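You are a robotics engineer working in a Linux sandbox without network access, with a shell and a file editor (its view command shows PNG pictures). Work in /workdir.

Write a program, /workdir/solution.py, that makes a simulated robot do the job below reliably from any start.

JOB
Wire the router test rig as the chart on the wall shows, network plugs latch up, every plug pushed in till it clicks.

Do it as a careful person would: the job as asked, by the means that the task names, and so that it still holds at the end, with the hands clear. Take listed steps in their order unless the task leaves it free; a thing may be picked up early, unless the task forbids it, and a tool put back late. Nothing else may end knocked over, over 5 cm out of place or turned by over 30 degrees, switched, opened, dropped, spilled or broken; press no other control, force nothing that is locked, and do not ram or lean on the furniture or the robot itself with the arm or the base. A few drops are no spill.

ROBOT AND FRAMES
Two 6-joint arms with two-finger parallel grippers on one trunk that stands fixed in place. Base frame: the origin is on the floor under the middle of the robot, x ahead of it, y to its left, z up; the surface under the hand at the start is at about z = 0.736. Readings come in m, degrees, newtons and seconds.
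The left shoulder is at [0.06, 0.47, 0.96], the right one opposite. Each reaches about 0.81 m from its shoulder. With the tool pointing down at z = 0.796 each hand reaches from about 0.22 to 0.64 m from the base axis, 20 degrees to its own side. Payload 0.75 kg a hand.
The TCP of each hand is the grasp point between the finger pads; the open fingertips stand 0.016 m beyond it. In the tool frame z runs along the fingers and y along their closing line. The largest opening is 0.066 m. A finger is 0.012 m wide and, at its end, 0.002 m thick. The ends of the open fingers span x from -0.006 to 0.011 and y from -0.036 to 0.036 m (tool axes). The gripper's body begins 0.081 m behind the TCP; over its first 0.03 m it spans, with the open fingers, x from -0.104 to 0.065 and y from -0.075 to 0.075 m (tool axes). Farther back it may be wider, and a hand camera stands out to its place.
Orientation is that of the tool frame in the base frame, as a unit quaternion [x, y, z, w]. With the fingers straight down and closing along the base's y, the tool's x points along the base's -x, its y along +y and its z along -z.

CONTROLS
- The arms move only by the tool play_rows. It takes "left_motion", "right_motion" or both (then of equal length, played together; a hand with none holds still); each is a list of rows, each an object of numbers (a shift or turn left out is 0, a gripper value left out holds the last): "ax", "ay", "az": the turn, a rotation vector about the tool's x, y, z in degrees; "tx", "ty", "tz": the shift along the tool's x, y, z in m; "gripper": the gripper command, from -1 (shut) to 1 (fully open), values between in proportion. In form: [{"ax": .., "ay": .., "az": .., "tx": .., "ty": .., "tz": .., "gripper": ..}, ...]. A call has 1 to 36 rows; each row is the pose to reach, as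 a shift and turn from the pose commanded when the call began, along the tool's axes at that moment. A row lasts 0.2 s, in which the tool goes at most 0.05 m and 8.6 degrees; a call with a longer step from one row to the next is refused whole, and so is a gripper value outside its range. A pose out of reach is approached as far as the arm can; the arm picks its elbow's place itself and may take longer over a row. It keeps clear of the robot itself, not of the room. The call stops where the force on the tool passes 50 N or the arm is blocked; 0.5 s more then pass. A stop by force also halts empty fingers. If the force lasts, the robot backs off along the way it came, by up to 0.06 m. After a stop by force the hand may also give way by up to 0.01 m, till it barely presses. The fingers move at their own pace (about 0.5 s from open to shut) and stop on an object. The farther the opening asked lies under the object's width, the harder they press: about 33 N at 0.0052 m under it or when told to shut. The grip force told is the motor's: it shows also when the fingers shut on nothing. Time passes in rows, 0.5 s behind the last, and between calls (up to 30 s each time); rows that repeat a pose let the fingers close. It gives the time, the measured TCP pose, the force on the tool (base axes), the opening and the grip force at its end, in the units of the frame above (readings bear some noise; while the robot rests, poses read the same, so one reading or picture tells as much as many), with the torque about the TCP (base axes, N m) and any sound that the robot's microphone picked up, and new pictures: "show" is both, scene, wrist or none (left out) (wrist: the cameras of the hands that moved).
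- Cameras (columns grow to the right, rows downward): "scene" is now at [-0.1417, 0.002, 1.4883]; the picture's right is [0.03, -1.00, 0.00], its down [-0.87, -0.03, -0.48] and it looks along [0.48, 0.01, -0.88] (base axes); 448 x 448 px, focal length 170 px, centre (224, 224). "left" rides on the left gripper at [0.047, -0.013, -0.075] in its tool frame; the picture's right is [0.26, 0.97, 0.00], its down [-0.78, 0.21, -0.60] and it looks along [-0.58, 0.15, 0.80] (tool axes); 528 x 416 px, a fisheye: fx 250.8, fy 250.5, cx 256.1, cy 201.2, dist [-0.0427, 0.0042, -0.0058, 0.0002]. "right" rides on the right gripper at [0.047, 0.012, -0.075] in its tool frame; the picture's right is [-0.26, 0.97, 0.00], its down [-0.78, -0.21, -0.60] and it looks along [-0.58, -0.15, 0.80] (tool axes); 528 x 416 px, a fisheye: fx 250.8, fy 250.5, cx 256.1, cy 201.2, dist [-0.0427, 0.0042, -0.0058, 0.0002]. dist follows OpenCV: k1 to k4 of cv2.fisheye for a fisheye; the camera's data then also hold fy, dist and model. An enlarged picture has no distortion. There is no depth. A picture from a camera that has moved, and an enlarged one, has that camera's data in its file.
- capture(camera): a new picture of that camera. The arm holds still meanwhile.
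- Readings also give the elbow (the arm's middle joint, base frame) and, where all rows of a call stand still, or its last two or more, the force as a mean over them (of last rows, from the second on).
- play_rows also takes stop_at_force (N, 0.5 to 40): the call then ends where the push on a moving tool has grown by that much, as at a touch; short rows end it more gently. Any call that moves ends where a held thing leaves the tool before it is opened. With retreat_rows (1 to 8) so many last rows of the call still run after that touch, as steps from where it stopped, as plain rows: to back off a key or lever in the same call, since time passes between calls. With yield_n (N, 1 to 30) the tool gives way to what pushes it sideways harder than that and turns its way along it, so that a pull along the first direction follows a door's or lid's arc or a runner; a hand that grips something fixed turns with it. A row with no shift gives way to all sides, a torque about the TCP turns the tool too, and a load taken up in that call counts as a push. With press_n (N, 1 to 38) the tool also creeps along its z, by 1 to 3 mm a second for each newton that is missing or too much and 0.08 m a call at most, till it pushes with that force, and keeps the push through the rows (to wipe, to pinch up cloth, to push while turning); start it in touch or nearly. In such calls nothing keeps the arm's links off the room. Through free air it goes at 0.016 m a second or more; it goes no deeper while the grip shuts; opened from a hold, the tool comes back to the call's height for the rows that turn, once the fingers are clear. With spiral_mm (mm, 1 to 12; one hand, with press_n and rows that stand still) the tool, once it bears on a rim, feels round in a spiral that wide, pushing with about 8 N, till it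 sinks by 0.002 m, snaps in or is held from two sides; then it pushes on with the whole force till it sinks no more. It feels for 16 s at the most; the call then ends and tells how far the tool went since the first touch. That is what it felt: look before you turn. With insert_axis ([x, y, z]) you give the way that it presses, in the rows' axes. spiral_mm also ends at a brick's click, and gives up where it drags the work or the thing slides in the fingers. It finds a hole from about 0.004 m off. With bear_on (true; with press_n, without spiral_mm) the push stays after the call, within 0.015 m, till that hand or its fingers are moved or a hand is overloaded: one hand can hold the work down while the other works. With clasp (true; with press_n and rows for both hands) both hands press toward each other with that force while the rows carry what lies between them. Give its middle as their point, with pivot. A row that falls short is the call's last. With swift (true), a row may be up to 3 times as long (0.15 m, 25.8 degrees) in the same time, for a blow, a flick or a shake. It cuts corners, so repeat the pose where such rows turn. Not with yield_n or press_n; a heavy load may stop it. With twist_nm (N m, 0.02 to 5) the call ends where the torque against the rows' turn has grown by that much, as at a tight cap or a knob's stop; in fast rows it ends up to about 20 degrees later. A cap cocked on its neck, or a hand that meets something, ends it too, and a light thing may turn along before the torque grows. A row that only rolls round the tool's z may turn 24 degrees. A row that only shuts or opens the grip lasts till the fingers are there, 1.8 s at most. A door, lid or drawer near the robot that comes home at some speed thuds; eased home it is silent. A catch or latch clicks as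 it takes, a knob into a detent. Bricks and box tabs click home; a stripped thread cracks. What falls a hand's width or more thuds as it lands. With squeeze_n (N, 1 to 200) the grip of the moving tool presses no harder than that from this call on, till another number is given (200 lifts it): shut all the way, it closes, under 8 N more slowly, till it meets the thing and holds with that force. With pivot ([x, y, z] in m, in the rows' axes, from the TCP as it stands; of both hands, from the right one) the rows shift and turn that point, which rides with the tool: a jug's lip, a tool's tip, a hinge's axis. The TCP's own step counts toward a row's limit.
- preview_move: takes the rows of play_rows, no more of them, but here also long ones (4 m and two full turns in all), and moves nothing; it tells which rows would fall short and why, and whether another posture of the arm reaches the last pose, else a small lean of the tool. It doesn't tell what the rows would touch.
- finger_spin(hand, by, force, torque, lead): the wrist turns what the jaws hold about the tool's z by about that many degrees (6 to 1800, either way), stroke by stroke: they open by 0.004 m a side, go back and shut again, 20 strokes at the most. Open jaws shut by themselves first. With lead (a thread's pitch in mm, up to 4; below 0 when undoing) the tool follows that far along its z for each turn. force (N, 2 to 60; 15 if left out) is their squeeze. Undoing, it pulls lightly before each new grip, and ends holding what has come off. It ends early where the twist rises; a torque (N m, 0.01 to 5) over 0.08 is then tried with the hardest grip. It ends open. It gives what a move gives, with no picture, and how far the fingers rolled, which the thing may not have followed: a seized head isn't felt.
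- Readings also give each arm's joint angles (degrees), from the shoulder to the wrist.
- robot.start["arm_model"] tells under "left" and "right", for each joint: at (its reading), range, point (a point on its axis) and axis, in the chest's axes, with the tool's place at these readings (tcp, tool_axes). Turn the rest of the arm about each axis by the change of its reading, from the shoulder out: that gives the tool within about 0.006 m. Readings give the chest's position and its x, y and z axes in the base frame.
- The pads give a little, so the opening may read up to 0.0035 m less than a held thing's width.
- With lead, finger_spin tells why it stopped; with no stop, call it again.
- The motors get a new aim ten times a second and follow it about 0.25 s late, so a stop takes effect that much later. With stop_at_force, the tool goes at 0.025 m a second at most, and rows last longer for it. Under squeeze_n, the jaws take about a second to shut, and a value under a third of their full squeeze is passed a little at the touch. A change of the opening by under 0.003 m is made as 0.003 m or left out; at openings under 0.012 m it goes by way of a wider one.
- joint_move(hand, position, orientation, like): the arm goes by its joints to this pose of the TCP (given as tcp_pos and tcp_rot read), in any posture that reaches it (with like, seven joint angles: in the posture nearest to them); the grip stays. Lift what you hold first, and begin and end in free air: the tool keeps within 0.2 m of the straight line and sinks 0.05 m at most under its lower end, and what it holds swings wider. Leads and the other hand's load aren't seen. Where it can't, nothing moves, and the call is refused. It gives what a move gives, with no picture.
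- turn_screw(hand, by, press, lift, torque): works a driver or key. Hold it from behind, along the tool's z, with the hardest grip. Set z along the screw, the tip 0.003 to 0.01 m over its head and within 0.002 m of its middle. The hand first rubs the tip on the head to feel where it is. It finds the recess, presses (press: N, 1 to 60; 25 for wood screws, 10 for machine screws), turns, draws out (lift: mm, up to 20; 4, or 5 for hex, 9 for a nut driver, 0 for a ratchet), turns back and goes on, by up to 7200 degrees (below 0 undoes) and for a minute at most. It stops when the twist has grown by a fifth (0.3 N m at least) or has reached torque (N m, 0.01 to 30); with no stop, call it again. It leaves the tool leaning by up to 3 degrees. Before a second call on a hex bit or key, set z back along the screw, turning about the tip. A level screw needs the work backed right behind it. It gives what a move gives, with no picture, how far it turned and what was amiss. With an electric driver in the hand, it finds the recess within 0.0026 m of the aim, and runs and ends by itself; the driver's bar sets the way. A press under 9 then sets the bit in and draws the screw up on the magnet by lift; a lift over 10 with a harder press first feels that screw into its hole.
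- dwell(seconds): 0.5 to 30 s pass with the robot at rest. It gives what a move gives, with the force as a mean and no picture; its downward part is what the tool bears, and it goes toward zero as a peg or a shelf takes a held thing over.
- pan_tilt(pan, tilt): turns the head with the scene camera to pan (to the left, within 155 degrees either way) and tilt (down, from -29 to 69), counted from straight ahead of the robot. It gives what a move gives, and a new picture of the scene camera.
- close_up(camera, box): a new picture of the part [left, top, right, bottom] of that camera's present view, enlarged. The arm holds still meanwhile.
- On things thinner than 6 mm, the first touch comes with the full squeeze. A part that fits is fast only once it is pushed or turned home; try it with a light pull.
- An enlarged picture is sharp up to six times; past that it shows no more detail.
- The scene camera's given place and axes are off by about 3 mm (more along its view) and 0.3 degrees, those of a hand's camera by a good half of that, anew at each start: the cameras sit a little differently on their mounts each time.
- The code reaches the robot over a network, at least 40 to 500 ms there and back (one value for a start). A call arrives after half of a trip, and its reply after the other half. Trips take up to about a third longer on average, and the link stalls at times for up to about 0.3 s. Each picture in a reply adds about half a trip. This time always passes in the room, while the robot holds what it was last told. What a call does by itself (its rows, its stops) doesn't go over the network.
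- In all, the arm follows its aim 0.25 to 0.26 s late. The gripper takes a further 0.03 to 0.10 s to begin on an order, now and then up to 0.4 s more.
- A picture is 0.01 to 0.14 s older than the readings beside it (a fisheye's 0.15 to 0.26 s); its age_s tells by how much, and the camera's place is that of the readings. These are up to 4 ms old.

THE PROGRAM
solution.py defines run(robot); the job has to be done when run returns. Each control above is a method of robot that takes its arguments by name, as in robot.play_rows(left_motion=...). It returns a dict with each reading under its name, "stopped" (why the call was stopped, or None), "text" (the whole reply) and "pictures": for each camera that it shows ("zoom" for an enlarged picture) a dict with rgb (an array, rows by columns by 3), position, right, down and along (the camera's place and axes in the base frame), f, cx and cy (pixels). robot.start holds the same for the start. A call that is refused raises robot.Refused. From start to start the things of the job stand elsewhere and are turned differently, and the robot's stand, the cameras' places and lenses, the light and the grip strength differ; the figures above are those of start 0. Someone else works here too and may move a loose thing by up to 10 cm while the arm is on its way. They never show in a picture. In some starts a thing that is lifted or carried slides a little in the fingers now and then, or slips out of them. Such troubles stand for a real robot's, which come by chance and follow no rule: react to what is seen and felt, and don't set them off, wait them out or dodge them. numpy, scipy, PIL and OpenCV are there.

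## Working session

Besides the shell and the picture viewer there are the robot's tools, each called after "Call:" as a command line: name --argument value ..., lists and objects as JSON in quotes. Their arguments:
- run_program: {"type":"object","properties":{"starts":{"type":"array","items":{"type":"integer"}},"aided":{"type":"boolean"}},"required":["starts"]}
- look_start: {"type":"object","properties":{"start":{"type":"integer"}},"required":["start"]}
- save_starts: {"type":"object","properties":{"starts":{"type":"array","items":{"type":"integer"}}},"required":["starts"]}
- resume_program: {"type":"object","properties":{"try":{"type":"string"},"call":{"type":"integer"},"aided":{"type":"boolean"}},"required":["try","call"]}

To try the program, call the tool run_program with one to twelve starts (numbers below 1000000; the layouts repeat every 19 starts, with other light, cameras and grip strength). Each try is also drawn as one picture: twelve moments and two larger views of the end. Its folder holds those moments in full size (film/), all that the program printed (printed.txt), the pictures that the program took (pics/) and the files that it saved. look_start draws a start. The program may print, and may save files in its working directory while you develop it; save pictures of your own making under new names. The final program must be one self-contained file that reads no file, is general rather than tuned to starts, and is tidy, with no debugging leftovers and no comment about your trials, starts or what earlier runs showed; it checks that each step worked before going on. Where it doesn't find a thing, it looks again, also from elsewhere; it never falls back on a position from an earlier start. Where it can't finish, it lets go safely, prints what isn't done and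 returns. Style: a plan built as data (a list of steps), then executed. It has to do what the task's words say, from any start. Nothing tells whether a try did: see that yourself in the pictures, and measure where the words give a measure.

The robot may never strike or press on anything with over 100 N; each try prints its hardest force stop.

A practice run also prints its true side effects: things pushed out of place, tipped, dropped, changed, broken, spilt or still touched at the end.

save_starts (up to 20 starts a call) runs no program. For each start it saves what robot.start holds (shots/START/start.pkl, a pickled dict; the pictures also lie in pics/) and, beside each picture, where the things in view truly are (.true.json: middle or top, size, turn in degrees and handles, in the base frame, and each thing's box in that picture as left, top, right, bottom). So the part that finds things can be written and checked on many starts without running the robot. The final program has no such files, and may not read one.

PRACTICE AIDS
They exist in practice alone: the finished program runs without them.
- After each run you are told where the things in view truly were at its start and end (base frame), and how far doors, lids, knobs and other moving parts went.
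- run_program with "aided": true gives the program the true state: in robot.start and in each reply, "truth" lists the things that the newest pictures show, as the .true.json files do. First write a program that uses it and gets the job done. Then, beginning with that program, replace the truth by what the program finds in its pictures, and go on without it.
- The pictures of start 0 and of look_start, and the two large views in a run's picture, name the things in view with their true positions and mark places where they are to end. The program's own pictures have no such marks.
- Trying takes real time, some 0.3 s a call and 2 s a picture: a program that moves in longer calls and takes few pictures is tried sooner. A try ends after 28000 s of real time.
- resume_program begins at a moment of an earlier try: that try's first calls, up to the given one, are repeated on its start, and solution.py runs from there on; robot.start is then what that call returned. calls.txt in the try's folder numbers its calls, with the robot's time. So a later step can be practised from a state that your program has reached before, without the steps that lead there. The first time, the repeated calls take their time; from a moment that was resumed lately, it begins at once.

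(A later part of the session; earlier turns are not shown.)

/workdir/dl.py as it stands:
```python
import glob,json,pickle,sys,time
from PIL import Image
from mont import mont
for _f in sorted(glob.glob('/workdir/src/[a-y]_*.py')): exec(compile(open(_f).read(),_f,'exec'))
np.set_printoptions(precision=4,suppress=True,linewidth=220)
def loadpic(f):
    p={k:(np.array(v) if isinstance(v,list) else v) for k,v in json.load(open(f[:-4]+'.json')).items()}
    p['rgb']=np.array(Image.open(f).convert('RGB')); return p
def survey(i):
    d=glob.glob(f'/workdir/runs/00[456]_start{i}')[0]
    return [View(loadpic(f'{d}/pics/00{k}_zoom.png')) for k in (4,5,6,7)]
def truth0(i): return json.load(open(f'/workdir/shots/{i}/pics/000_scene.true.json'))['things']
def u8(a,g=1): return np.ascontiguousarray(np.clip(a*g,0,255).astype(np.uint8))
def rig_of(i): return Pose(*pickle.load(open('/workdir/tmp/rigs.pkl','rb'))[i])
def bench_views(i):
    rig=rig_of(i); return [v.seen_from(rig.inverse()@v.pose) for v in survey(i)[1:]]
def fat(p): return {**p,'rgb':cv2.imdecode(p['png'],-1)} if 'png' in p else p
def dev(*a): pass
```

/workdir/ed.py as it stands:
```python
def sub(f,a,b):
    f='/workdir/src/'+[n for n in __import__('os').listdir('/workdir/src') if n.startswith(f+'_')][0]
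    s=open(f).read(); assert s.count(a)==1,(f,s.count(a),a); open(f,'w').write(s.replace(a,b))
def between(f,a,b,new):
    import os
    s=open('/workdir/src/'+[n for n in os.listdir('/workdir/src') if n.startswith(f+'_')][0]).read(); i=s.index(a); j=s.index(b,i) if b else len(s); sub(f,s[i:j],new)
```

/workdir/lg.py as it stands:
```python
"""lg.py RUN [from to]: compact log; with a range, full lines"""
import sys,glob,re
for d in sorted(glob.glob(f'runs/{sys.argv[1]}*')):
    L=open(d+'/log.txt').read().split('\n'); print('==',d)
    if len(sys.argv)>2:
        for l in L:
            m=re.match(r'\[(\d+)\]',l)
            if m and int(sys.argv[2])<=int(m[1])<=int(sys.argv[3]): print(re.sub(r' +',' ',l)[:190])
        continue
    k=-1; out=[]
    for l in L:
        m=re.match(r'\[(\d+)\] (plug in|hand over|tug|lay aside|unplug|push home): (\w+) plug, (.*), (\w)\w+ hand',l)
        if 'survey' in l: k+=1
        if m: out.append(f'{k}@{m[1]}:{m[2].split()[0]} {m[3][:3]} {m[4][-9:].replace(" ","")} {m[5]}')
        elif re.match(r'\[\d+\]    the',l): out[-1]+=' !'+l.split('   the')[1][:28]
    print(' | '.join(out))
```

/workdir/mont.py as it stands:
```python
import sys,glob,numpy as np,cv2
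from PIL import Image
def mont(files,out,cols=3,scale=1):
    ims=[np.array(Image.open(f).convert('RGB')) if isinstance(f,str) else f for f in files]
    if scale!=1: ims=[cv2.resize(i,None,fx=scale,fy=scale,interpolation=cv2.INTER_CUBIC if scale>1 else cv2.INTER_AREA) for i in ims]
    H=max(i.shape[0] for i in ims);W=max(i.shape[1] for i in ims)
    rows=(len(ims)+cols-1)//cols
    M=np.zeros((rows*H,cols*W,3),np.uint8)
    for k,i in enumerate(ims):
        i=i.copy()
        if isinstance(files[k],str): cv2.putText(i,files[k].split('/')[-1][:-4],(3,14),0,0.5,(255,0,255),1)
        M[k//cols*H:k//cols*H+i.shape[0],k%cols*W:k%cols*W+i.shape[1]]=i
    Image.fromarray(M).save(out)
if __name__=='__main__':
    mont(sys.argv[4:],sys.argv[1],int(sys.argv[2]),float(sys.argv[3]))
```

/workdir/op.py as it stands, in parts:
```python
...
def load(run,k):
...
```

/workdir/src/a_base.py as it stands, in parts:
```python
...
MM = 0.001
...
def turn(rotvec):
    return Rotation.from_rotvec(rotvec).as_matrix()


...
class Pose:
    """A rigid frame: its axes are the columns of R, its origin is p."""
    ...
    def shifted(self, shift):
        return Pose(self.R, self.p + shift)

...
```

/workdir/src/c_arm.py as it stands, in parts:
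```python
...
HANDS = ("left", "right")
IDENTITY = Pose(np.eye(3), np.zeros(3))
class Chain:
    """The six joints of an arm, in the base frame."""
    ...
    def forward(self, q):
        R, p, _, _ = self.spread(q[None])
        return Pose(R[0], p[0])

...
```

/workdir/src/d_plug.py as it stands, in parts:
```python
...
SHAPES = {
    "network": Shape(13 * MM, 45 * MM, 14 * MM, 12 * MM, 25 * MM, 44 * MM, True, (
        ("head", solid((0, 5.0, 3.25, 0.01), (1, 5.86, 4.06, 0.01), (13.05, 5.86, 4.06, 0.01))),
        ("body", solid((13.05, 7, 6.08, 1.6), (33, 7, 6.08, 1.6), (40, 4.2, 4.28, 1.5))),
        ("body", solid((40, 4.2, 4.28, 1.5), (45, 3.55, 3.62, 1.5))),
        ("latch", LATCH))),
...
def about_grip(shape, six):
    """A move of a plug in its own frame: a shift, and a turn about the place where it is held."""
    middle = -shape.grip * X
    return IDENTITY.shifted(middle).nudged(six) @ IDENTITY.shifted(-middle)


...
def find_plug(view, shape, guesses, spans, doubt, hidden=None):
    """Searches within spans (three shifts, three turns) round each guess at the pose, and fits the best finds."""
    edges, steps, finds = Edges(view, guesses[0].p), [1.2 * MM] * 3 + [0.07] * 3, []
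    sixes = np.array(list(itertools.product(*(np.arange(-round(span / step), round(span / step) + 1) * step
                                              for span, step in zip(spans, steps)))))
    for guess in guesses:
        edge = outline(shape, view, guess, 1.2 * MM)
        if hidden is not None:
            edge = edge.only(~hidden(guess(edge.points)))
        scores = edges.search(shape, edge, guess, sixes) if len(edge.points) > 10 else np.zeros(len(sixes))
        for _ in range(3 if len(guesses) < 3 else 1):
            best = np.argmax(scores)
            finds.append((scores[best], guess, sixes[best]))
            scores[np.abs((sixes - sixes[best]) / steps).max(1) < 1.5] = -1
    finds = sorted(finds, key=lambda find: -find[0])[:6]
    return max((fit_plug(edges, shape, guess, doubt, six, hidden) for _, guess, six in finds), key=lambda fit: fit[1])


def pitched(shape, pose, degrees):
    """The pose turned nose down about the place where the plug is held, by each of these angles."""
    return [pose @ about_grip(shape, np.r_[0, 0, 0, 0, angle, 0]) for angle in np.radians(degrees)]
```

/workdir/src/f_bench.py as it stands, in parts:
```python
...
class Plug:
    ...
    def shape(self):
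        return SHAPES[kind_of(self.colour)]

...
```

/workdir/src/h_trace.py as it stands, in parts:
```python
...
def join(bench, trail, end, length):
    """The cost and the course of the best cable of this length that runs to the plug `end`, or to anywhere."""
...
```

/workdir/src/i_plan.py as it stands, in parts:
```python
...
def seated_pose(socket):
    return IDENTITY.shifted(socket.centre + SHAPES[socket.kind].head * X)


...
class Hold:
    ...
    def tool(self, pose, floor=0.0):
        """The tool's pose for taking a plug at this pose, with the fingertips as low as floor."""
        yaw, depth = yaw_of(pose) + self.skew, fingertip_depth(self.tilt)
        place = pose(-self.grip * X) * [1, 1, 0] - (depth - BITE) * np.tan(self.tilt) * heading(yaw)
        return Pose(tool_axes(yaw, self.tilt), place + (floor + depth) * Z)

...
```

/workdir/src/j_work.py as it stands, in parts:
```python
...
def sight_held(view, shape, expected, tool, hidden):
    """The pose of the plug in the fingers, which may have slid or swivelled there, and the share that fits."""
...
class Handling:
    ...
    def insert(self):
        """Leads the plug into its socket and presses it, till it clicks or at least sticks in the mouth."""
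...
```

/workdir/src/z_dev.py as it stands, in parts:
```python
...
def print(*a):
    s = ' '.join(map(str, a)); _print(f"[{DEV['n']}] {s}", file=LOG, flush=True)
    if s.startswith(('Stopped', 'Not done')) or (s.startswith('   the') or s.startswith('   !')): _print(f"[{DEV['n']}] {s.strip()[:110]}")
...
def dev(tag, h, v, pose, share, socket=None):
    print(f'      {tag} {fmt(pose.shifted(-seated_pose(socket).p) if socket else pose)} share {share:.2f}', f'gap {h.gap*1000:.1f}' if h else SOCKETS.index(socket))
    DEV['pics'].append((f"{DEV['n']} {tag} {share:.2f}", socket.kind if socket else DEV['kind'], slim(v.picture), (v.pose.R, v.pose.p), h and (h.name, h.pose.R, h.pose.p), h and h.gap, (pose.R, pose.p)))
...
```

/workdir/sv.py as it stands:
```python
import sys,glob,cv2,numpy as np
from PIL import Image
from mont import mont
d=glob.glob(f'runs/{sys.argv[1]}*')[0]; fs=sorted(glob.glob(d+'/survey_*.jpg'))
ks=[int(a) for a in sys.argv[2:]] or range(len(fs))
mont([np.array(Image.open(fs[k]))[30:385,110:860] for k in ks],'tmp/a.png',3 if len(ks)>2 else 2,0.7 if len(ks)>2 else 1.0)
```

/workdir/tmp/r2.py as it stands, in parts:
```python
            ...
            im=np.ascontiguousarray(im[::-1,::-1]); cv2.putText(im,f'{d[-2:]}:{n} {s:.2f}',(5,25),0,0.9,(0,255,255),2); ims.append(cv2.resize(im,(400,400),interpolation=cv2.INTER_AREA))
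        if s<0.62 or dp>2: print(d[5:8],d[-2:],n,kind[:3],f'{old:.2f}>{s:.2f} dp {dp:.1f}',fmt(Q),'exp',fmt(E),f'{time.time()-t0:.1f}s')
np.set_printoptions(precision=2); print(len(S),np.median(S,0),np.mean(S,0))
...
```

View /workdir/tmp/a.png

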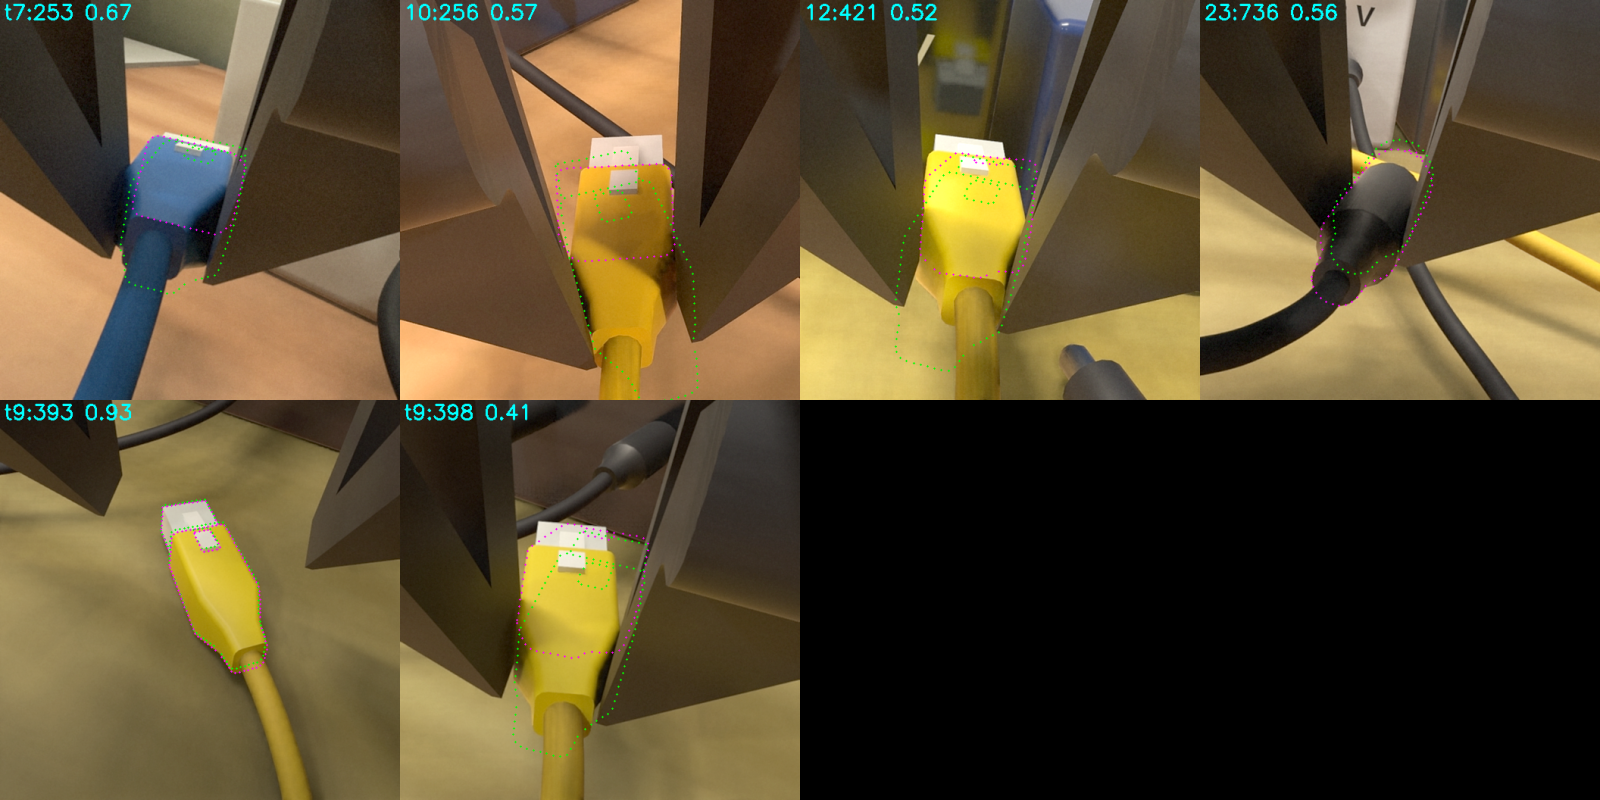

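```bash
cd /workdir && cat > tmp/n3.py <<'EOF'
import sys; sys.path.insert(0,'/workdir')
from dl import *
np.set_printoptions(precision=2)
d=glob.glob(f'runs/{sys.argv[1]}*')[0]
model=pickle.load(open(d+'/cal.pkl','rb'))[0]; ch={h:Chain(model[h],np.array([0,0,.96])) for h in HANDS}; D=np.degrees
for n,h,start,goal,q,aim,bias,way,L in pickle.load(open(d+'/notes.pkl','rb')):
    if int(sys.argv[2])<=n<=int(sys.argv[3]):
        c=ch[h]; miss=(c.forward(q).p-c.forward(goal).p)*1000
        print(n,h[0],L,'want',D(goal-start)[:3],'err',D(q-goal),'aim-q',D(aim-q)[:3],'bias',D(bias)[:3],'mm',miss.round(1))
print(D(q))
EOF
python3 tmp/n3.py 022_start10 245 253 | sed 's/  */ /g'; python3 tmp/n3.py 022_start12 410 418| sed 's/  */ /g'
```

```text
245 r 1 want [-0.5 0.46 -1.55] err [ 0.49 -0.19 1.24 0.08 -0.46 0.36] aim-q [-0.72 -0.22 -1.99] bias [0. 0.38 0. ] mm [-6.1 -0.8 -4.3]
246 r 1 want [-0.49 0.19 -1.24] err [ 0.49 0.05 -0.16 0.07 0.16 -0.06] aim-q [-0.72 -0.38 -1.63] bias [ 0. 0.47 -1.04] mm [-4.3 2.7 0.2]
247 r 1 want [-0.49 -0.05 0.16] err [ 0.51 0. 0.16 -0.06 -0.21 0.1 ] aim-q [-0.74 -1.86 -1.27] bias [ 0. 0.45 -0.96] mm [-4.2 2.6 -0.8]
249 r 1 want [-0.59 1.53 -0.45] err [ 0.54 -0.04 0.3 -0.08 -0.27 -0.01] aim-q [-0.77 -0.3 -2.06] bias [ 0. 0.45 -1.01] mm [-4.6 2.5 -1. ]
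250 r 1 want [-0.54 0.04 -0.3 ] err [ 0.55 -0.05 0.38 -0.08 -0.37 -0.12] aim-q [-0.78 -0.28 -2.25] bias [ 0. 0.47 -1.12] mm [-4.6 2.5 -1.3]
251 r 1 want [-0.55 0.05 -0.38] err [ 0.55 -0.05 0.38 -0.08 -0.37 -0.12] aim-q [-0.78 -0.28 -2.25] bias [ 0. 0.47 -1.12] mm [-4.6 2.5 -1.3]
252 r 1 want [-0.55 0.05 -0.38] err [ 0.54 -0.11 0.28 0.03 0.03 -0.11] aim-q [-0.77 -0.22 -2.15] bias [ 0. 0.47 -1.12] mm [-5.2 1.9 -0.3]
253 r 5 want [-0.56 2.04 -0.69] err [ 0.58 -0.2 -0.09 0.2 0.36 -0.35] aim-q [-0.81 -0.13 -1.88] bias [ 0. 0.47 -1.21] mm [-5.4 3.1 2.3]
[ -2.78 -36.78 119.93 -2.84 98.96 -6.66]
410 l 1 want [-0.55 -0.01 -0.71] err [ 0.57 0.09 0.23 -0.13 -0.46 0.07] aim-q [-0.8 -1.61 -1.57] bias [ 0. -0.01 -0.6 ] mm [-5.5 -3.8 -1.9]
411 l 1 want [-0.57 -0.09 -0.23] err [ 0.57 0.05 -0.4 -0.05 0.04 -0.18] aim-q [-0.8 -2.32 -1.06] bias [ 0. -0.01 -0.7 ] mm [-4.2 -5.1 1.9]
412 l 1 want [-0.57 -0.05 0.4 ] err [ 0.55 0. -0.13 0.1 0.02 0.15] aim-q [-0.78 -2.27 -0.59] bias [ 0. -0.01 -0.57] mm [-4.9 -4. 0.6]
414 l 1 want [-0.67 1.81 -0.6 ] err [ 0.66 -0. 0.36 -0.15 0. 0.1 ] aim-q [-0.89 -0.78 -1.63] bias [ 0. -0.01 -0.52] mm [-6.5 -2.4 -1.9]
415 l 1 want [-0.66 0. -0.36] err [ 0.66 -0.05 0.22 -0.23 -0.46 0.21] aim-q [-0.89 -1.48 -1.63] bias [ 0. -0.01 -0.66] mm [-5.9 -4.7 -0.3]
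416 l 1 want [-0.66 0.05 -0.22] err [ 0.66 -0.02 0.15 -0.06 -0.24 0.18] aim-q [-0.89 -0.76 -1.63] bias [ 0. -0.01 -0.73] mm [-6.2 -4.3 -0.5]
417 l 1 want [-0.66 0.02 -0.15] err [ 0.67 -0.01 0.11 0.04 0.18 0.13] aim-q [-0.9 -1.52 -1.64] bias [ 0. -0.01 -0.78] mm [-6.4 -3.1 -0.7]
418 l 5 want [-0.7 2.03 -0.52] err [ 0.7 -0.24 0.03 0.08 0.57 -0.11] aim-q [-0.93 -0.55 -1.56] bias [ 0. -0.01 -0.78] mm [-6.1 -3. 2. ]
[ -3.52 -35.93 122.44 -2.97 96.83 -7.03]
```

```bash
cd /workdir && cat > tmp/n4.py <<'EOF'
import sys; sys.path.insert(0,'/workdir')
from dl import *
np.set_printoptions(precision=2); D=np.degrees
for d in sorted(glob.glob(f'runs/{sys.argv[1]}*')):
  N=pickle.load(open(d+'/notes.pkl','rb'))
  for H in HANDS:
    R=np.array([(D(q[0]),way[0],D(aim-q)[0]) for n,h,start,goal,q,aim,bias,way,L in N if h==H and (q-start)[0]*way[0]>0.002 and abs(D(aim-q)[0])<1.6 and L<3])
    out=''
    for lo in (10,30,45,55,65):
        hi={10:30,30:45,45:55,55:65,65:90}[lo]; m=(R[:,0]>lo)&(R[:,0]<=hi)
        out+=f' | {lo}-: '+' '.join(f'{np.median(R[m&(R[:,1]==w),2]):+.2f}~{R[m&(R[:,1]==w),2].std():.2f}' if (m&(R[:,1]==w)).sum()>1 else '    -     ' for w in (-1,1))
    print(d[-2:],H[0],out)
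EOF
python3 tmp/n4.py 022
```

```text
10 l  | 10-:     -          -      | 30-: -0.27~0.17 +0.44~0.05 | 45-: -0.40~0.13 +0.10~0.09 | 55-: -0.39~0.05 +0.29~0.09 | 65-:     -          -     
10 r  | 10-:     -          -      | 30-: -0.36~0.15     -      | 45-: -0.41~0.08 +0.31~0.04 | 55-: -0.43~0.09 +0.33~0.30 | 65-:     -          -     
11 l  | 10-: -0.34~0.06     -      | 30-: -0.35~0.34 +0.27~0.10 | 45-: -0.41~0.10     -      | 55-: -0.27~0.39 +0.19~0.06 | 65-: -0.21~0.48     -     
11 r  | 10-:     -          -      | 30-: -0.46~0.10     -      | 45-: -0.38~0.17 +0.21~0.07 | 55-: -0.41~0.04 +0.27~0.16 | 65-: -0.41~0.10     -     
12 l  | 10-:     -          -      | 30-: -0.47~0.17 +0.28~0.13 | 45-: -0.45~0.05 +0.31~0.02 | 55-: -0.44~0.47 +0.33~0.04 | 65-:     -          -     
12 r  | 10-:     -          -      | 30-: -0.38~0.18 +0.35~0.07 | 45-: -0.28~0.10 +0.42~0.04 | 55-: -1.01~0.32 +0.29~0.05 | 65-:     -          -     
23 l  | 10-: -0.32~0.07 +0.31~0.08 | 30-: -0.37~0.09 +0.42~0.08 | 45-: -0.34~0.10 +0.31~0.09 | 55-: -0.29~0.06 +0.30~0.02 | 65-:     -          -     
23 r  | 10-:     -          -      | 30-: -0.22~0.06 +0.28~0.06 | 45-: -0.25~0.08 +0.17~0.10 | 55-:     -      +0.25~0.05 | 65-:     -          -     
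t8 l  | 10-:     -          -      | 30-: -0.28~0.12 +0.44~0.12 | 45-: -0.53~0.15 +0.26~0.08 | 55-: -0.28~0.09 +0.31~0.18 | 65-:     -          -     
t8 r  | 10-:     -          -      | 30-: -0.31~0.15 +0.34~0.04 | 45-: -0.63~0.21 +0.26~0.05 | 55-: -0.32~0.23 +0.24~0.09 | 65-:     -          -     
t9 l  | 10-:     -          -      | 30-: -0.42~0.09 +0.43~0.06 | 45-: -0.34~0.09 +0.41~0.04 | 55-: -0.35~0.08 +0.36~0.16 | 65-:     -          -     
t9 r  | 10-:     -          -      | 30-: -0.75~0.19 +0.23~0.21 | 45-: -0.28~0.17 +0.25~0.07 | 55-: -0.63~0.13 +0.18~0.07 | 65-:     -          -     
```

```bash
cd /workdir && cat > tmp/ed3.py <<'EOF'
import sys; sys.path.insert(0,'/workdir')
from ed import sub, between
sub('e','''            slid = (self.q - start) * ways[-1] > 0.001
            slid[3:] = True
''','''            slid, stuck = (self.q - start) * ways[-1] > 0.001, (path[-1] - self.q) * ways[-1] > 0.002
            slid[3:] = True
''')
sub('e','self.bias += slid * (path','self.bias += (slid | stuck) * (path')
sub('e','np.array([0.23, 0.25 +','np.array([0.27, 0.25 +')
between('j','def sight_held(','def shows_latch','''def sight_held(view, shape, expected, tool, hidden):
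    """The pose of the plug in the fingers, which may have slid or swivelled there, and the share that fits."""
    doubt = np.array([2 * MM, MM, MM, 0.03 + 0.05 * shape.latch, 0.05, 0.03])
    across = tool.R[:, 1] @ expected.R
    sliding, fits = np.r_[np.where(np.abs(across) < 0.7, 1, 0.15), np.zeros(3)], []
    for swivels, skews, slide in (([-4, 0, 4], [0], 2.4 * MM), (range(-30, 31, 6), range(-21, 22, 7), 10 * MM)):
        guesses = [expected @ about_grip(shape, np.r_[0, 0, 0, swivel * across + skew * np.cross(X, across)])
                   for swivel, skew in np.radians(list(itertools.product(swivels, skews)))]
        fits.append(find_plug(view, shape, guesses, slide * sliding, doubt + slide * sliding, hidden))
        if fits[0][1] > 0.75:
            break
    return fits[-1] if fits[-1][1] > fits[0][1] + 0.1 else fits[0]


''')
EOF
python3 tmp/ed3.py; python3 tmp/r2.py gauge 019 022 | sed 's/  */ /g; s/\. / /g; s/\.\]/]/g'
```

```text
019 t5 584 net 0.33>0.90 dp 9.8 [-134 25 35] [68 -5 -7] exp [-132 24 29] [68 -0 -0] 1.1s
019 t6 277 pow 0.63>0.70 dp 2.3 [-49 94 27] [32 0 -0] exp [-50 93 29] [32 -0 -0] 0.7s
019 t6 384 pow 0.59>0.76 dp 2.0 [-35 -78 28] [ 4 -0 1] exp [-36 -79 29] [4 0 0] 0.1s
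019 t7 253 net 0.93>0.78 dp 16.4 [-29 301 19] [42 24 5] exp [-35 287 31] [27 -0 -1] 0.9s
019 t7 256 net 0.92>0.71 dp 15.6 [ -9 293 16] [12 22 3] exp [ -8 293 15] [11 22 3] 0.9s
019 t7 313 net 0.86>0.72 dp 11.3 [-17 -47 19] [ 2 27 4] exp [-22 -53 30] [-14 -0 -0] 0.9s
019 t7 316 net 0.89>0.71 dp 10.5 [-19 127 19] [11 26 4] exp [-18 128 18] [11 27 4] 0.8s
019 t7 382 pow 0.78>0.64 dp 4.0 [ 7 -36 24] [4 1 4] exp [ 9 -34 24] [6 2 3] 0.7s
022 10 256 net 0.33>0.92 dp 11.8 [-97 -22 27] [-47 1 1] exp [-97 -13 27] [-33 0 -0] 1.0s
022 11 436 pow 0.84>0.80 dp 2.5 [-34 -47 25] [ 2 9 -1] exp [-40 -49 29] [ 0 -0 -1] 0.7s
022 11 451 pow 0.54>0.60 dp 11.1 [ -3 -33 23] [-1 -8 4] exp [ -9 -34 14] [-6 -2 5] 0.7s
022 11 453 pow 0.58>0.87 dp 19.2 [-29 -35 39] [ -6 -49 1] exp [-15 -33 33] [ 2 -16 -0] 0.7s
022 11 466 pow 0.29>0.98 dp 35.9 [ -9 -12 66] [-15 -83 9] exp [ 7 -13 59] [ -6 -51 0] 0.7s
022 11 497 pow 0.63>0.91 dp 2.2 [-47 -63 35] [-45 -15 0] exp [-44 -67 29] [-45 -0 -0] 0.7s
022 11 517 pow 0.91>0.79 dp 2.8 [-41 -16 33] [-3 -8 -0] exp [-41 -18 27] [-4 -1 -0] 0.1s
022 11 535 pow 0.60>0.80 dp 3.8 [-161 -10 36] [ 35 -15 0] exp [-160 -9 30] [34 -0 0] 0.7s
022 12 214 pow 0.60>0.51 dp 5.4 [-119 63 33] [-135 -6 0] exp [-118 66 30] [-136 -0 0] 0.7s
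022 12 421 net 0.62>0.81 dp 7.4 [-16 -51 30] [ 0 -0 -2] exp [-25 -56 30] [-13 -0 -1] 1.0s
022 12 424 net 0.70>0.80 dp 7.2 [-18 129 30] [ 12 -21 -0] exp [-19 129 30] [ 12 -21 -1] 0.1s
022 12 436 net 0.84>0.79 dp 17.4 [ -3 140 35] [ 13 -18 0] exp [ -4 139 38] [ 12 -23 2] 0.1s
022 12 438 net 0.49>0.87 dp 10.9 [ -1 137 18] [ 12 -13 2] exp [ -1 137 17] [ 12 -12 2] 0.1s
022 12 501 pow 0.60>0.59 dp 0.2 [-49 -70 29] [16 -2 1] exp [-48 -69 28] [18 -1 1] 0.7s
022 23 302 pow 0.50>0.62 dp 2.9 [ 27 257 57] [-0 18 -0] exp [ 16 258 60] [-0 -6 -0] 0.4s
022 23 391 pow 0.39>0.59 dp 22.0 [ 22 238 99] [ 2 14 -10] exp [ 17 236 111] [ -2 -5 -10] 0.5s
022 23 536 pow 0.65>0.80 dp 3.6 [-1 3 46] [ -1 -13 -1] exp [15 3 36] [-1 3 -1] 0.4s
022 23 570 pow 0.62>0.58 dp 6.2 [-17 -83 14] [ 3 -6 7] exp [ -9 -86 12] [-1 9 6] 0.6s
022 23 572 pow 0.61>0.89 dp 6.8 [-20 -88 36] [ -3 -25 -2] exp [-18 -86 20] [2 9 1] 0.7s
022 23 752 pow 0.46>0.46 dp 9.9 [ 26 106 79] [2 4 2] exp [ 29 106 78] [ 1 -0 2] 0.3s
022 t8 575 pow 0.62>0.62 dp 0.1 [-18 -35 28] [ 0 -0 0] exp [-18 -35 28] [0 1 0] 0.6s
022 t9 111 pow 0.61>0.89 dp 2.3 [-56 162 28] [-1 1 -0] exp [-54 160 29] [-1 -0 0] 0.5s
022 t9 398 net 0.28>0.87 dp 14.4 [-65 -9 30] [27 0 -2] exp [-65 -17 31] [15 -0 -0] 0.9s
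288 [ 0.88 0.85 0.07 0.1 -0 0 0 ] [ 0.84 0.84 1.04 0.23 0.03 0.13 -0 ]
```

```bash
cd /workdir && sed -i 's/key=lambda find: -find\[0\])\[:6\]/key=lambda find: -find[0])[:30]/' src/d_plug.py && sed -i "s/fmt(Q),'exp',fmt(E)/fmt(Q),'old',fmt(T)/" tmp/r2.py && ONLY="7:253 7:256 7:313 7:316 7:382 11:517 12:214 12:501" python3 tmp/r2.py gauge 019 022 | sed 's/  */ /g; s/\. / /g; s/\.\]/]/g'
```

```text
019 t7 253 net 0.93>0.78 dp 16.4 [-29 301 19] [42 24 5] old [-35 291 30] [30 2 1] 1.0s
019 t7 256 net 0.92>0.71 dp 15.6 [ -9 293 16] [12 22 3] old [-19 288 26] [ 0 0 -0] 1.1s
022 11 517 pow 0.91>0.79 dp 2.8 [-41 -16 33] [-3 -8 -0] old [-42 -16 35] [ -4 -17 -0] 0.1s
022 12 214 pow 0.60>0.51 dp 5.4 [-119 63 33] [-135 -6 0] old [-116 66 36] [-136 -12 0] 0.9s
022 12 501 pow 0.60>0.59 dp 0.2 [-49 -70 29] [16 -2 1] old [-49 -70 29] [16 -2 1] 1.0s
8 [ 0.88 0.75 1.86 0.94 0.24 0 -1.74] [ 0.81 0.72 5.23 0.75 1.84 1.5 -3.53]
```

View /workdir/tmp/a.png

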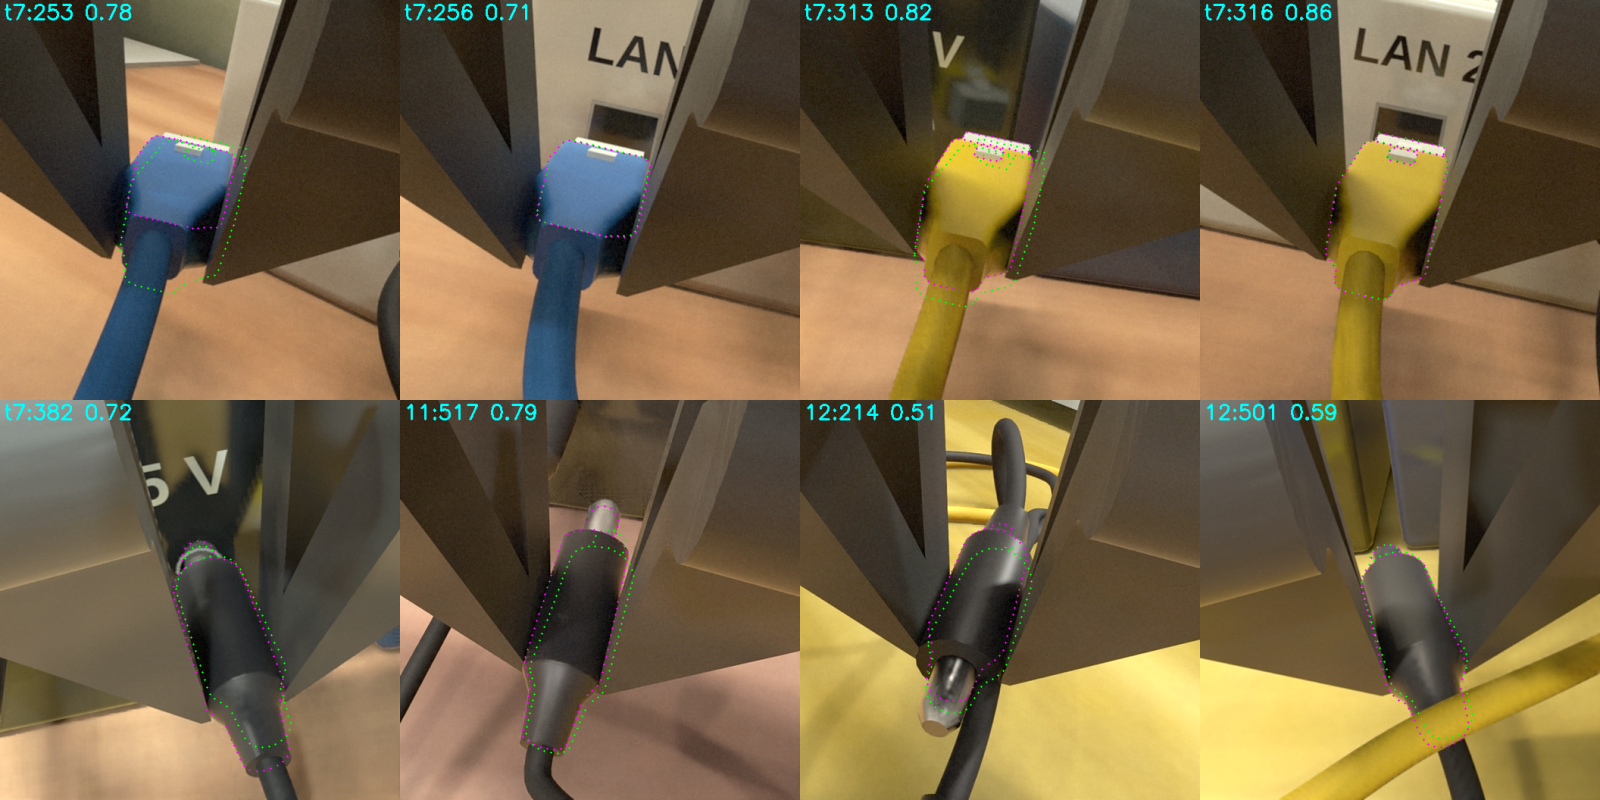

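```bash
cd /workdir && cat > tmp/ed3.py <<'EOF'
import sys; sys.path.insert(0,'/workdir')
from ed import sub, between
between('j','    sliding, fits = ','def shows_latch','''    sliding, (pose, share) = np.r_[np.where(np.abs(across) < 0.7, 1, 0.17), np.zeros(3)], (expected, 0.0)
    for swivels, skews, slide in SLIPS:
        if share < 0.8:
            guesses = [expected @ about_grip(shape, np.r_[0, 0, 0, swivel * across + skew * np.cross(X, across)])
                       for swivel, skew in np.radians(list(itertools.product(swivels, skews)))]
            found = find_plug(view, shape, guesses, slide * sliding, doubt + slide * sliding, hidden)
            pose, share = found if found[1] > share + 0.08 else (pose, share)
    return pose, share


''')
sub('j','''# ---------------------------------------------------------------- looking from close by
''','''# ---------------------------------------------------------------- looking from close by

SLIPS = (  # ever wider searches for a plug in the fingers: swivels and skews in degrees, slide
    ((-4, 0, 4), (-3, 0, 3), 2.4 * MM), (range(-12, 13, 4), range(-16, 17, 4), 6 * MM), (range(-36, 25, 6), (-12, 0, 12), 10 * MM))

''')
sub('d','[:30]','[:3 + len(guesses) // 3][:25]')
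EOF
python3 tmp/ed3.py; (python3 tmp/r2.py gauge 019 022 > tmp/o1.txt & python3 tmp/r2.py seat 019 022 > tmp/o2.txt; wait); cat tmp/o1.txt tmp/o2.txt | sed 's/  */ /g; s/\. / /g; s/\.\]/]/g'
```

```text
019 t5 584 net 0.33>0.90 dp 9.8 [-134 25 35] [68 -5 -7] old [-130 32 30] [71 -8 -3] 1.1s
019 t6 277 pow 0.63>0.67 dp 2.3 [-49 94 27] [32 0 -0] old [-51 93 28] [32 5 0] 1.3s
019 t6 384 pow 0.59>0.76 dp 2.1 [-35 -78 28] [ 4 -0 1] old [-35 -78 30] [ 5 -3 0] 1.3s
022 10 256 net 0.33>0.95 dp 11.8 [-97 -22 27] [-47 1 1] old [-94 -12 22] [-28 27 5] 1.0s
022 11 436 pow 0.84>0.83 dp 2.5 [-35 -47 25] [ 2 10 -1] old [-34 -47 23] [ 6 20 0] 0.6s
022 11 451 pow 0.54>0.80 dp 20.0 [-17 -35 30] [-10 -40 6] old [ -8 -34 12] [-2 9 5] 1.0s
022 11 453 pow 0.58>0.91 dp 19.2 [-29 -35 39] [ -6 -49 2] old [-19 -35 23] [0 1 0] 0.1s
022 11 466 pow 0.29>0.98 dp 35.9 [ -9 -12 66] [-15 -83 10] old [ 14 -13 38] [ -1 -15 0] 1.1s
022 11 497 pow 0.63>0.87 dp 2.2 [-47 -63 35] [-45 -15 -0] old [-46 -63 33] [-44 -6 -1] 0.8s
022 11 535 pow 0.60>0.80 dp 3.8 [-161 -10 36] [ 35 -15 0] old [-159 -9 33] [34 -7 0] 0.7s
022 12 214 pow 0.60>0.58 dp 2.7 [-117 65 34] [-134 -4 0] old [-116 66 36] [-136 -12 0] 1.3s
022 12 421 net 0.62>0.80 dp 7.4 [-16 -51 30] [ 0 -0 -2] old [-20 -58 29] [-13 20 -5] 1.0s
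022 12 424 net 0.70>0.80 dp 7.2 [-18 129 30] [ 12 -21 -0] old [-17 123 27] [-1 -0 1] 0.2s
022 12 436 net 0.84>0.80 dp 17.4 [ -3 140 35] [ 13 -18 0] old [-12 131 47] [ 1 -7 0] 0.2s
022 12 438 net 0.49>0.89 dp 10.9 [ -1 137 18] [ 12 -13 2] old [ -8 132 10] [ 6 20 -1] 0.2s
022 12 501 pow 0.60>0.59 dp 0.2 [-49 -70 29] [16 -2 1] old [-49 -70 29] [16 -2 1] 1.0s
022 23 302 pow 0.50>0.66 dp 3.3 [ 26 257 58] [-0 17 -0] old [ 25 258 55] [ 1 4 -0] 1.1s
022 23 391 pow 0.39>0.63 dp 9.6 [ 20 242 114] [ 9 -7 -12] old [ 11 240 118] [ 5 -7 -11] 1.0s
022 23 536 pow 0.65>0.80 dp 3.6 [-1 3 46] [ -1 -13 -1] old [ 1 3 49] [ -2 -17 -1] 1.0s
022 23 570 pow 0.62>0.74 dp 7.2 [-21 -86 26] [ -3 -31 6] old [-17 -85 20] [ 0 -15 6] 1.3s
022 23 572 pow 0.61>0.91 dp 6.7 [-20 -88 36] [ -3 -25 -1] old [-17 -87 30] [ -1 -14 0] 0.2s
022 23 752 pow 0.46>0.65 dp 6.7 [ 22 105 70] [ 1 18 2] old [ 29 107 69] [ 3 13 2] 0.9s
022 t9 111 pow 0.61>0.87 dp 2.3 [-56 162 28] [-1 0 -0] old [-57 161 30] [-2 -2 0] 0.7s
022 t9 398 net 0.28>0.87 dp 14.4 [-65 -9 30] [27 0 -2] old [-75 -17 36] [22 15 4] 1.0s
288 [ 0.88 0.86 0.07 0.17 0 0 -0 ] [ 0.84 0.84 0.82 0.42 -0.09 0.05 0.26]
019 t6 478 pow 0.64>0.61 dp 0.0 [ 9 -88 28] [0 0 0] old [ 9 -88 28] [0 0 0] 0.1s
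019 t7 407 pow 0.29>0.20 dp 15.0 [ 2 -36 32] [ 6 -1 -0] old [ 16 -38 27] [1 9 0] 0.3s
019 t7 438 pow 0.62>0.60 dp 0.1 [ 10 -89 28] [-1 1 -0] old [ 10 -89 28] [-1 1 -0] 0.1s
019 t7 440 pow 0.21>0.20 dp 10.7 [ 2 -35 34] [ 3 -12 -1] old [ 1 -37 24] [-2 11 -0] 0.3s
019 t7 505 pow 0.77>0.55 dp 3.5 [ 10 -89 28] [-1 0 -0] old [ 12 -89 25] [-0 2 0] 0.1s
022 11 284 pow 0.64>0.62 dp 0.1 [ 10 249 28] [-0 -1 1] old [ 10 249 28] [-0 -0 1] 0.1s
022 11 417 pow 0.57>0.57 dp 0.0 [ 10 -89 28] [ 1 -0 -0] old [ 10 -89 28] [ 1 -0 -0] 0.1s
022 12 441 net 0.35>0.32 dp 6.8 [ 10 127 32] [ -2 -16 0] old [ 5 127 28] [ 0 3 -0] 0.3s
022 t8 585 pow 0.56>0.55 dp 0.1 [ 10 -37 28] [-1 -0 0] old [ 10 -37 28] [-1 -0 0] 0.1s
022 t8 616 pow 0.74>0.82 dp 4.7 [ 13 -89 29] [ 1 -8 0] old [ 12 -90 24] [-0 2 0] 0.3s
022 t8 618 pow 0.58>0.77 dp 4.8 [ 13 -36 31] [ 1 -12 -0] old [ 10 -36 27] [-0 1 -0] 0.3s
022 t9 220 pow 0.64>0.83 dp 5.3 [12 0 32] [ 3 -11 -1] old [10 -1 28] [1 1 0] 0.3s
189 [ 0.83 0.82 0.05 0.1 0.02 -0 -0.01] [0.82 0.8 0.33 0.11 0 0.03 0.18]
```

```bash
cd /workdir && cat > tmp/ed3.py <<'EOF'
import sys; sys.path.insert(0,'/workdir')
from ed import sub, between
between('j','    shape, expected = SHAPES[socket.kind]','def restless_poses','''    shape, doubt = SHAPES[socket.kind], np.array([6 * MM, 2.4 * MM, 0.3 * MM, 0.02, 0.02, 0.02])
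    pose, share = find_plug(view, shape, [seated_pose(socket).shifted(-3.6 * MM * X)], [6 * MM, 2.4 * MM, 0, 0, 0, 0], doubt, inside_devices)
    if share < 0.7:
        drooping = [Pose(turn(np.radians(droop) * -Y), socket.centre) @ IDENTITY.shifted(3.5 * MM * X) for droop in range(-6, 25, 6)]
        other, better = find_plug(view, shape, drooping, [2.4 * MM, 3.6 * MM, 0, 0, 0, 0.14], doubt * [0.4, 1, 2, 1, 2, 5], inside_devices)
        pose, share = (other, better) if better > max(0.55, share + 0.15) else (pose, share)
    dev("seat", None, view, pose, share, socket)  # DEV
    return pose if share > 0.47 and pose.p[0] > 0 and np.abs(pose.p - socket.centre)[1:].max() < 4 * MM else None


''')
between('d','\n\ndef pitched(',None,'')
EOF
python3 tmp/ed3.py; python3 tmp/r2.py seat 019 022 | sed 's/  */ /g; s/\. / /g; s/\.\]/]/g'; python3 sv.py 022_start11 21 22 23; cp tmp/a.png tmp/b.png;  python3 sv.py 022_start12 6 7
```

```text
019 t6 478 pow 0.64>0.61 dp 0.0 [ 9 -88 28] [0 0 0] old [ 9 -88 28] [0 0 0] 0.3s
019 t7 407 pow 0.29>0.13 dp 7.4 [ 9 -38 28] [0 0 0] old [ 16 -38 27] [1 9 0] 0.3s
019 t7 438 pow 0.62>0.60 dp 0.1 [ 10 -89 28] [-1 1 -0] old [ 10 -89 28] [-1 1 -0] 0.2s
019 t7 440 pow 0.21>0.22 dp 6.7 [ 7 -36 28] [ 1 0 -0] old [ 1 -37 24] [-2 11 -0] 0.3s
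019 t7 476 pow 0.89>0.52 dp 2.1 [ 10 -35 28] [ 2 -0 -0] old [ 12 -35 28] [ 3 -6 -0] 0.2s
019 t7 505 pow 0.77>0.55 dp 3.5 [ 10 -89 28] [-1 0 -0] old [ 12 -89 25] [-0 2 0] 0.2s
022 11 284 pow 0.64>0.62 dp 0.1 [ 10 249 28] [-0 -1 1] old [ 10 249 28] [-0 -0 1] 0.2s
022 11 417 pow 0.57>0.57 dp 0.0 [ 10 -89 28] [ 1 -0 -0] old [ 10 -89 28] [ 1 -0 -0] 0.2s
022 12 441 net 0.35>0.21 dp 3.4 [ 8 127 28] [-0 0 0] old [ 5 127 28] [ 0 3 -0] 0.2s
022 12 594 pow 0.69>0.85 dp 2.3 [ 9 36 28] [0 5 0] old [11 36 28] [-0 0 -0] 0.3s
022 t8 585 pow 0.56>0.55 dp 0.1 [ 10 -37 28] [-1 -0 0] old [ 10 -37 28] [-1 -0 0] 0.3s
022 t8 616 pow 0.74>0.53 dp 4.3 [ 10 -89 28] [-0 0 0] old [ 12 -90 24] [-0 2 0] 0.2s
022 t8 618 pow 0.58>0.54 dp 0.1 [ 10 -36 28] [-0 1 0] old [ 10 -36 27] [-0 1 -0] 0.3s
189 [ 0.83 0.82 0.05 0.11 0.02 -0 -0.01] [ 0.82 0.8 0.23 0.13 -0.03 0 0.06]
```

View /workdir/tmp/a.png

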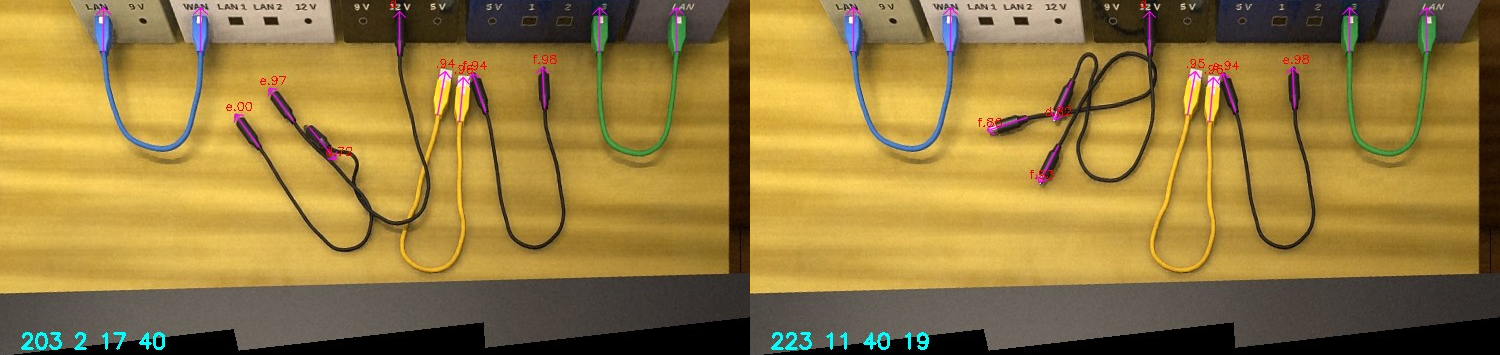

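```bash
cd /workdir && python3 lg.py 022_start11; python3 sv.py 022_start11 0 1 2 8 9 10 14 18 21
```

```text
== runs/022_start11
0@49:plug bla unit12V l | 1@77:plug bla uter12V l | 2@107:lay bla witch5V r | 3@125:plug gre switch3 r | 4@152:plug gre ationLAN r | 5@178:lay bla modem9V l | 6@200:plug blu modemLAN l | 7@228:plug blu outerWAN l | 8@254:plug bla modem9V l | 9@282:unplug bla modem9V l | 10@299:lay bla unit5V r | 11@318:plug yel switch1 r | 12@345:tug yel terLAN2 l | 13@363:plug yel terLAN2 l | 14@393:plug bla witch5V r | 15@423:plug bla unit5V l ! plug can't be made out in t | 16@478:tug bla unit5V l | 17@490:plug bla unit5V l ! plug sits badly in the fing | 18@509:hand bla unit5V l | 19@526:plug bla unit5V r | 20@554:tug bla modem9V l | 21@570:plug bla modem9V l ! plug isn't where it was see | 22@578:plug bla unit9V l ! plug isn't where it was see | 23@586:plug bla modem9V l ! plug isn't where it was see | 24@594:plug bla unit9V l ! plug isn't where it was see | 25@602:plug bla modem9V l ! plug isn't where it was see | 26@610:plug bla modem9V l ! plug isn't where it was see | 29@626:plug bla modem9V l ! plug isn't where it was see | 30@634:plug bla modem9V l ! plug isn't where it was see | 31@642:plug bla modem9V l ! plug isn't where it was see
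```

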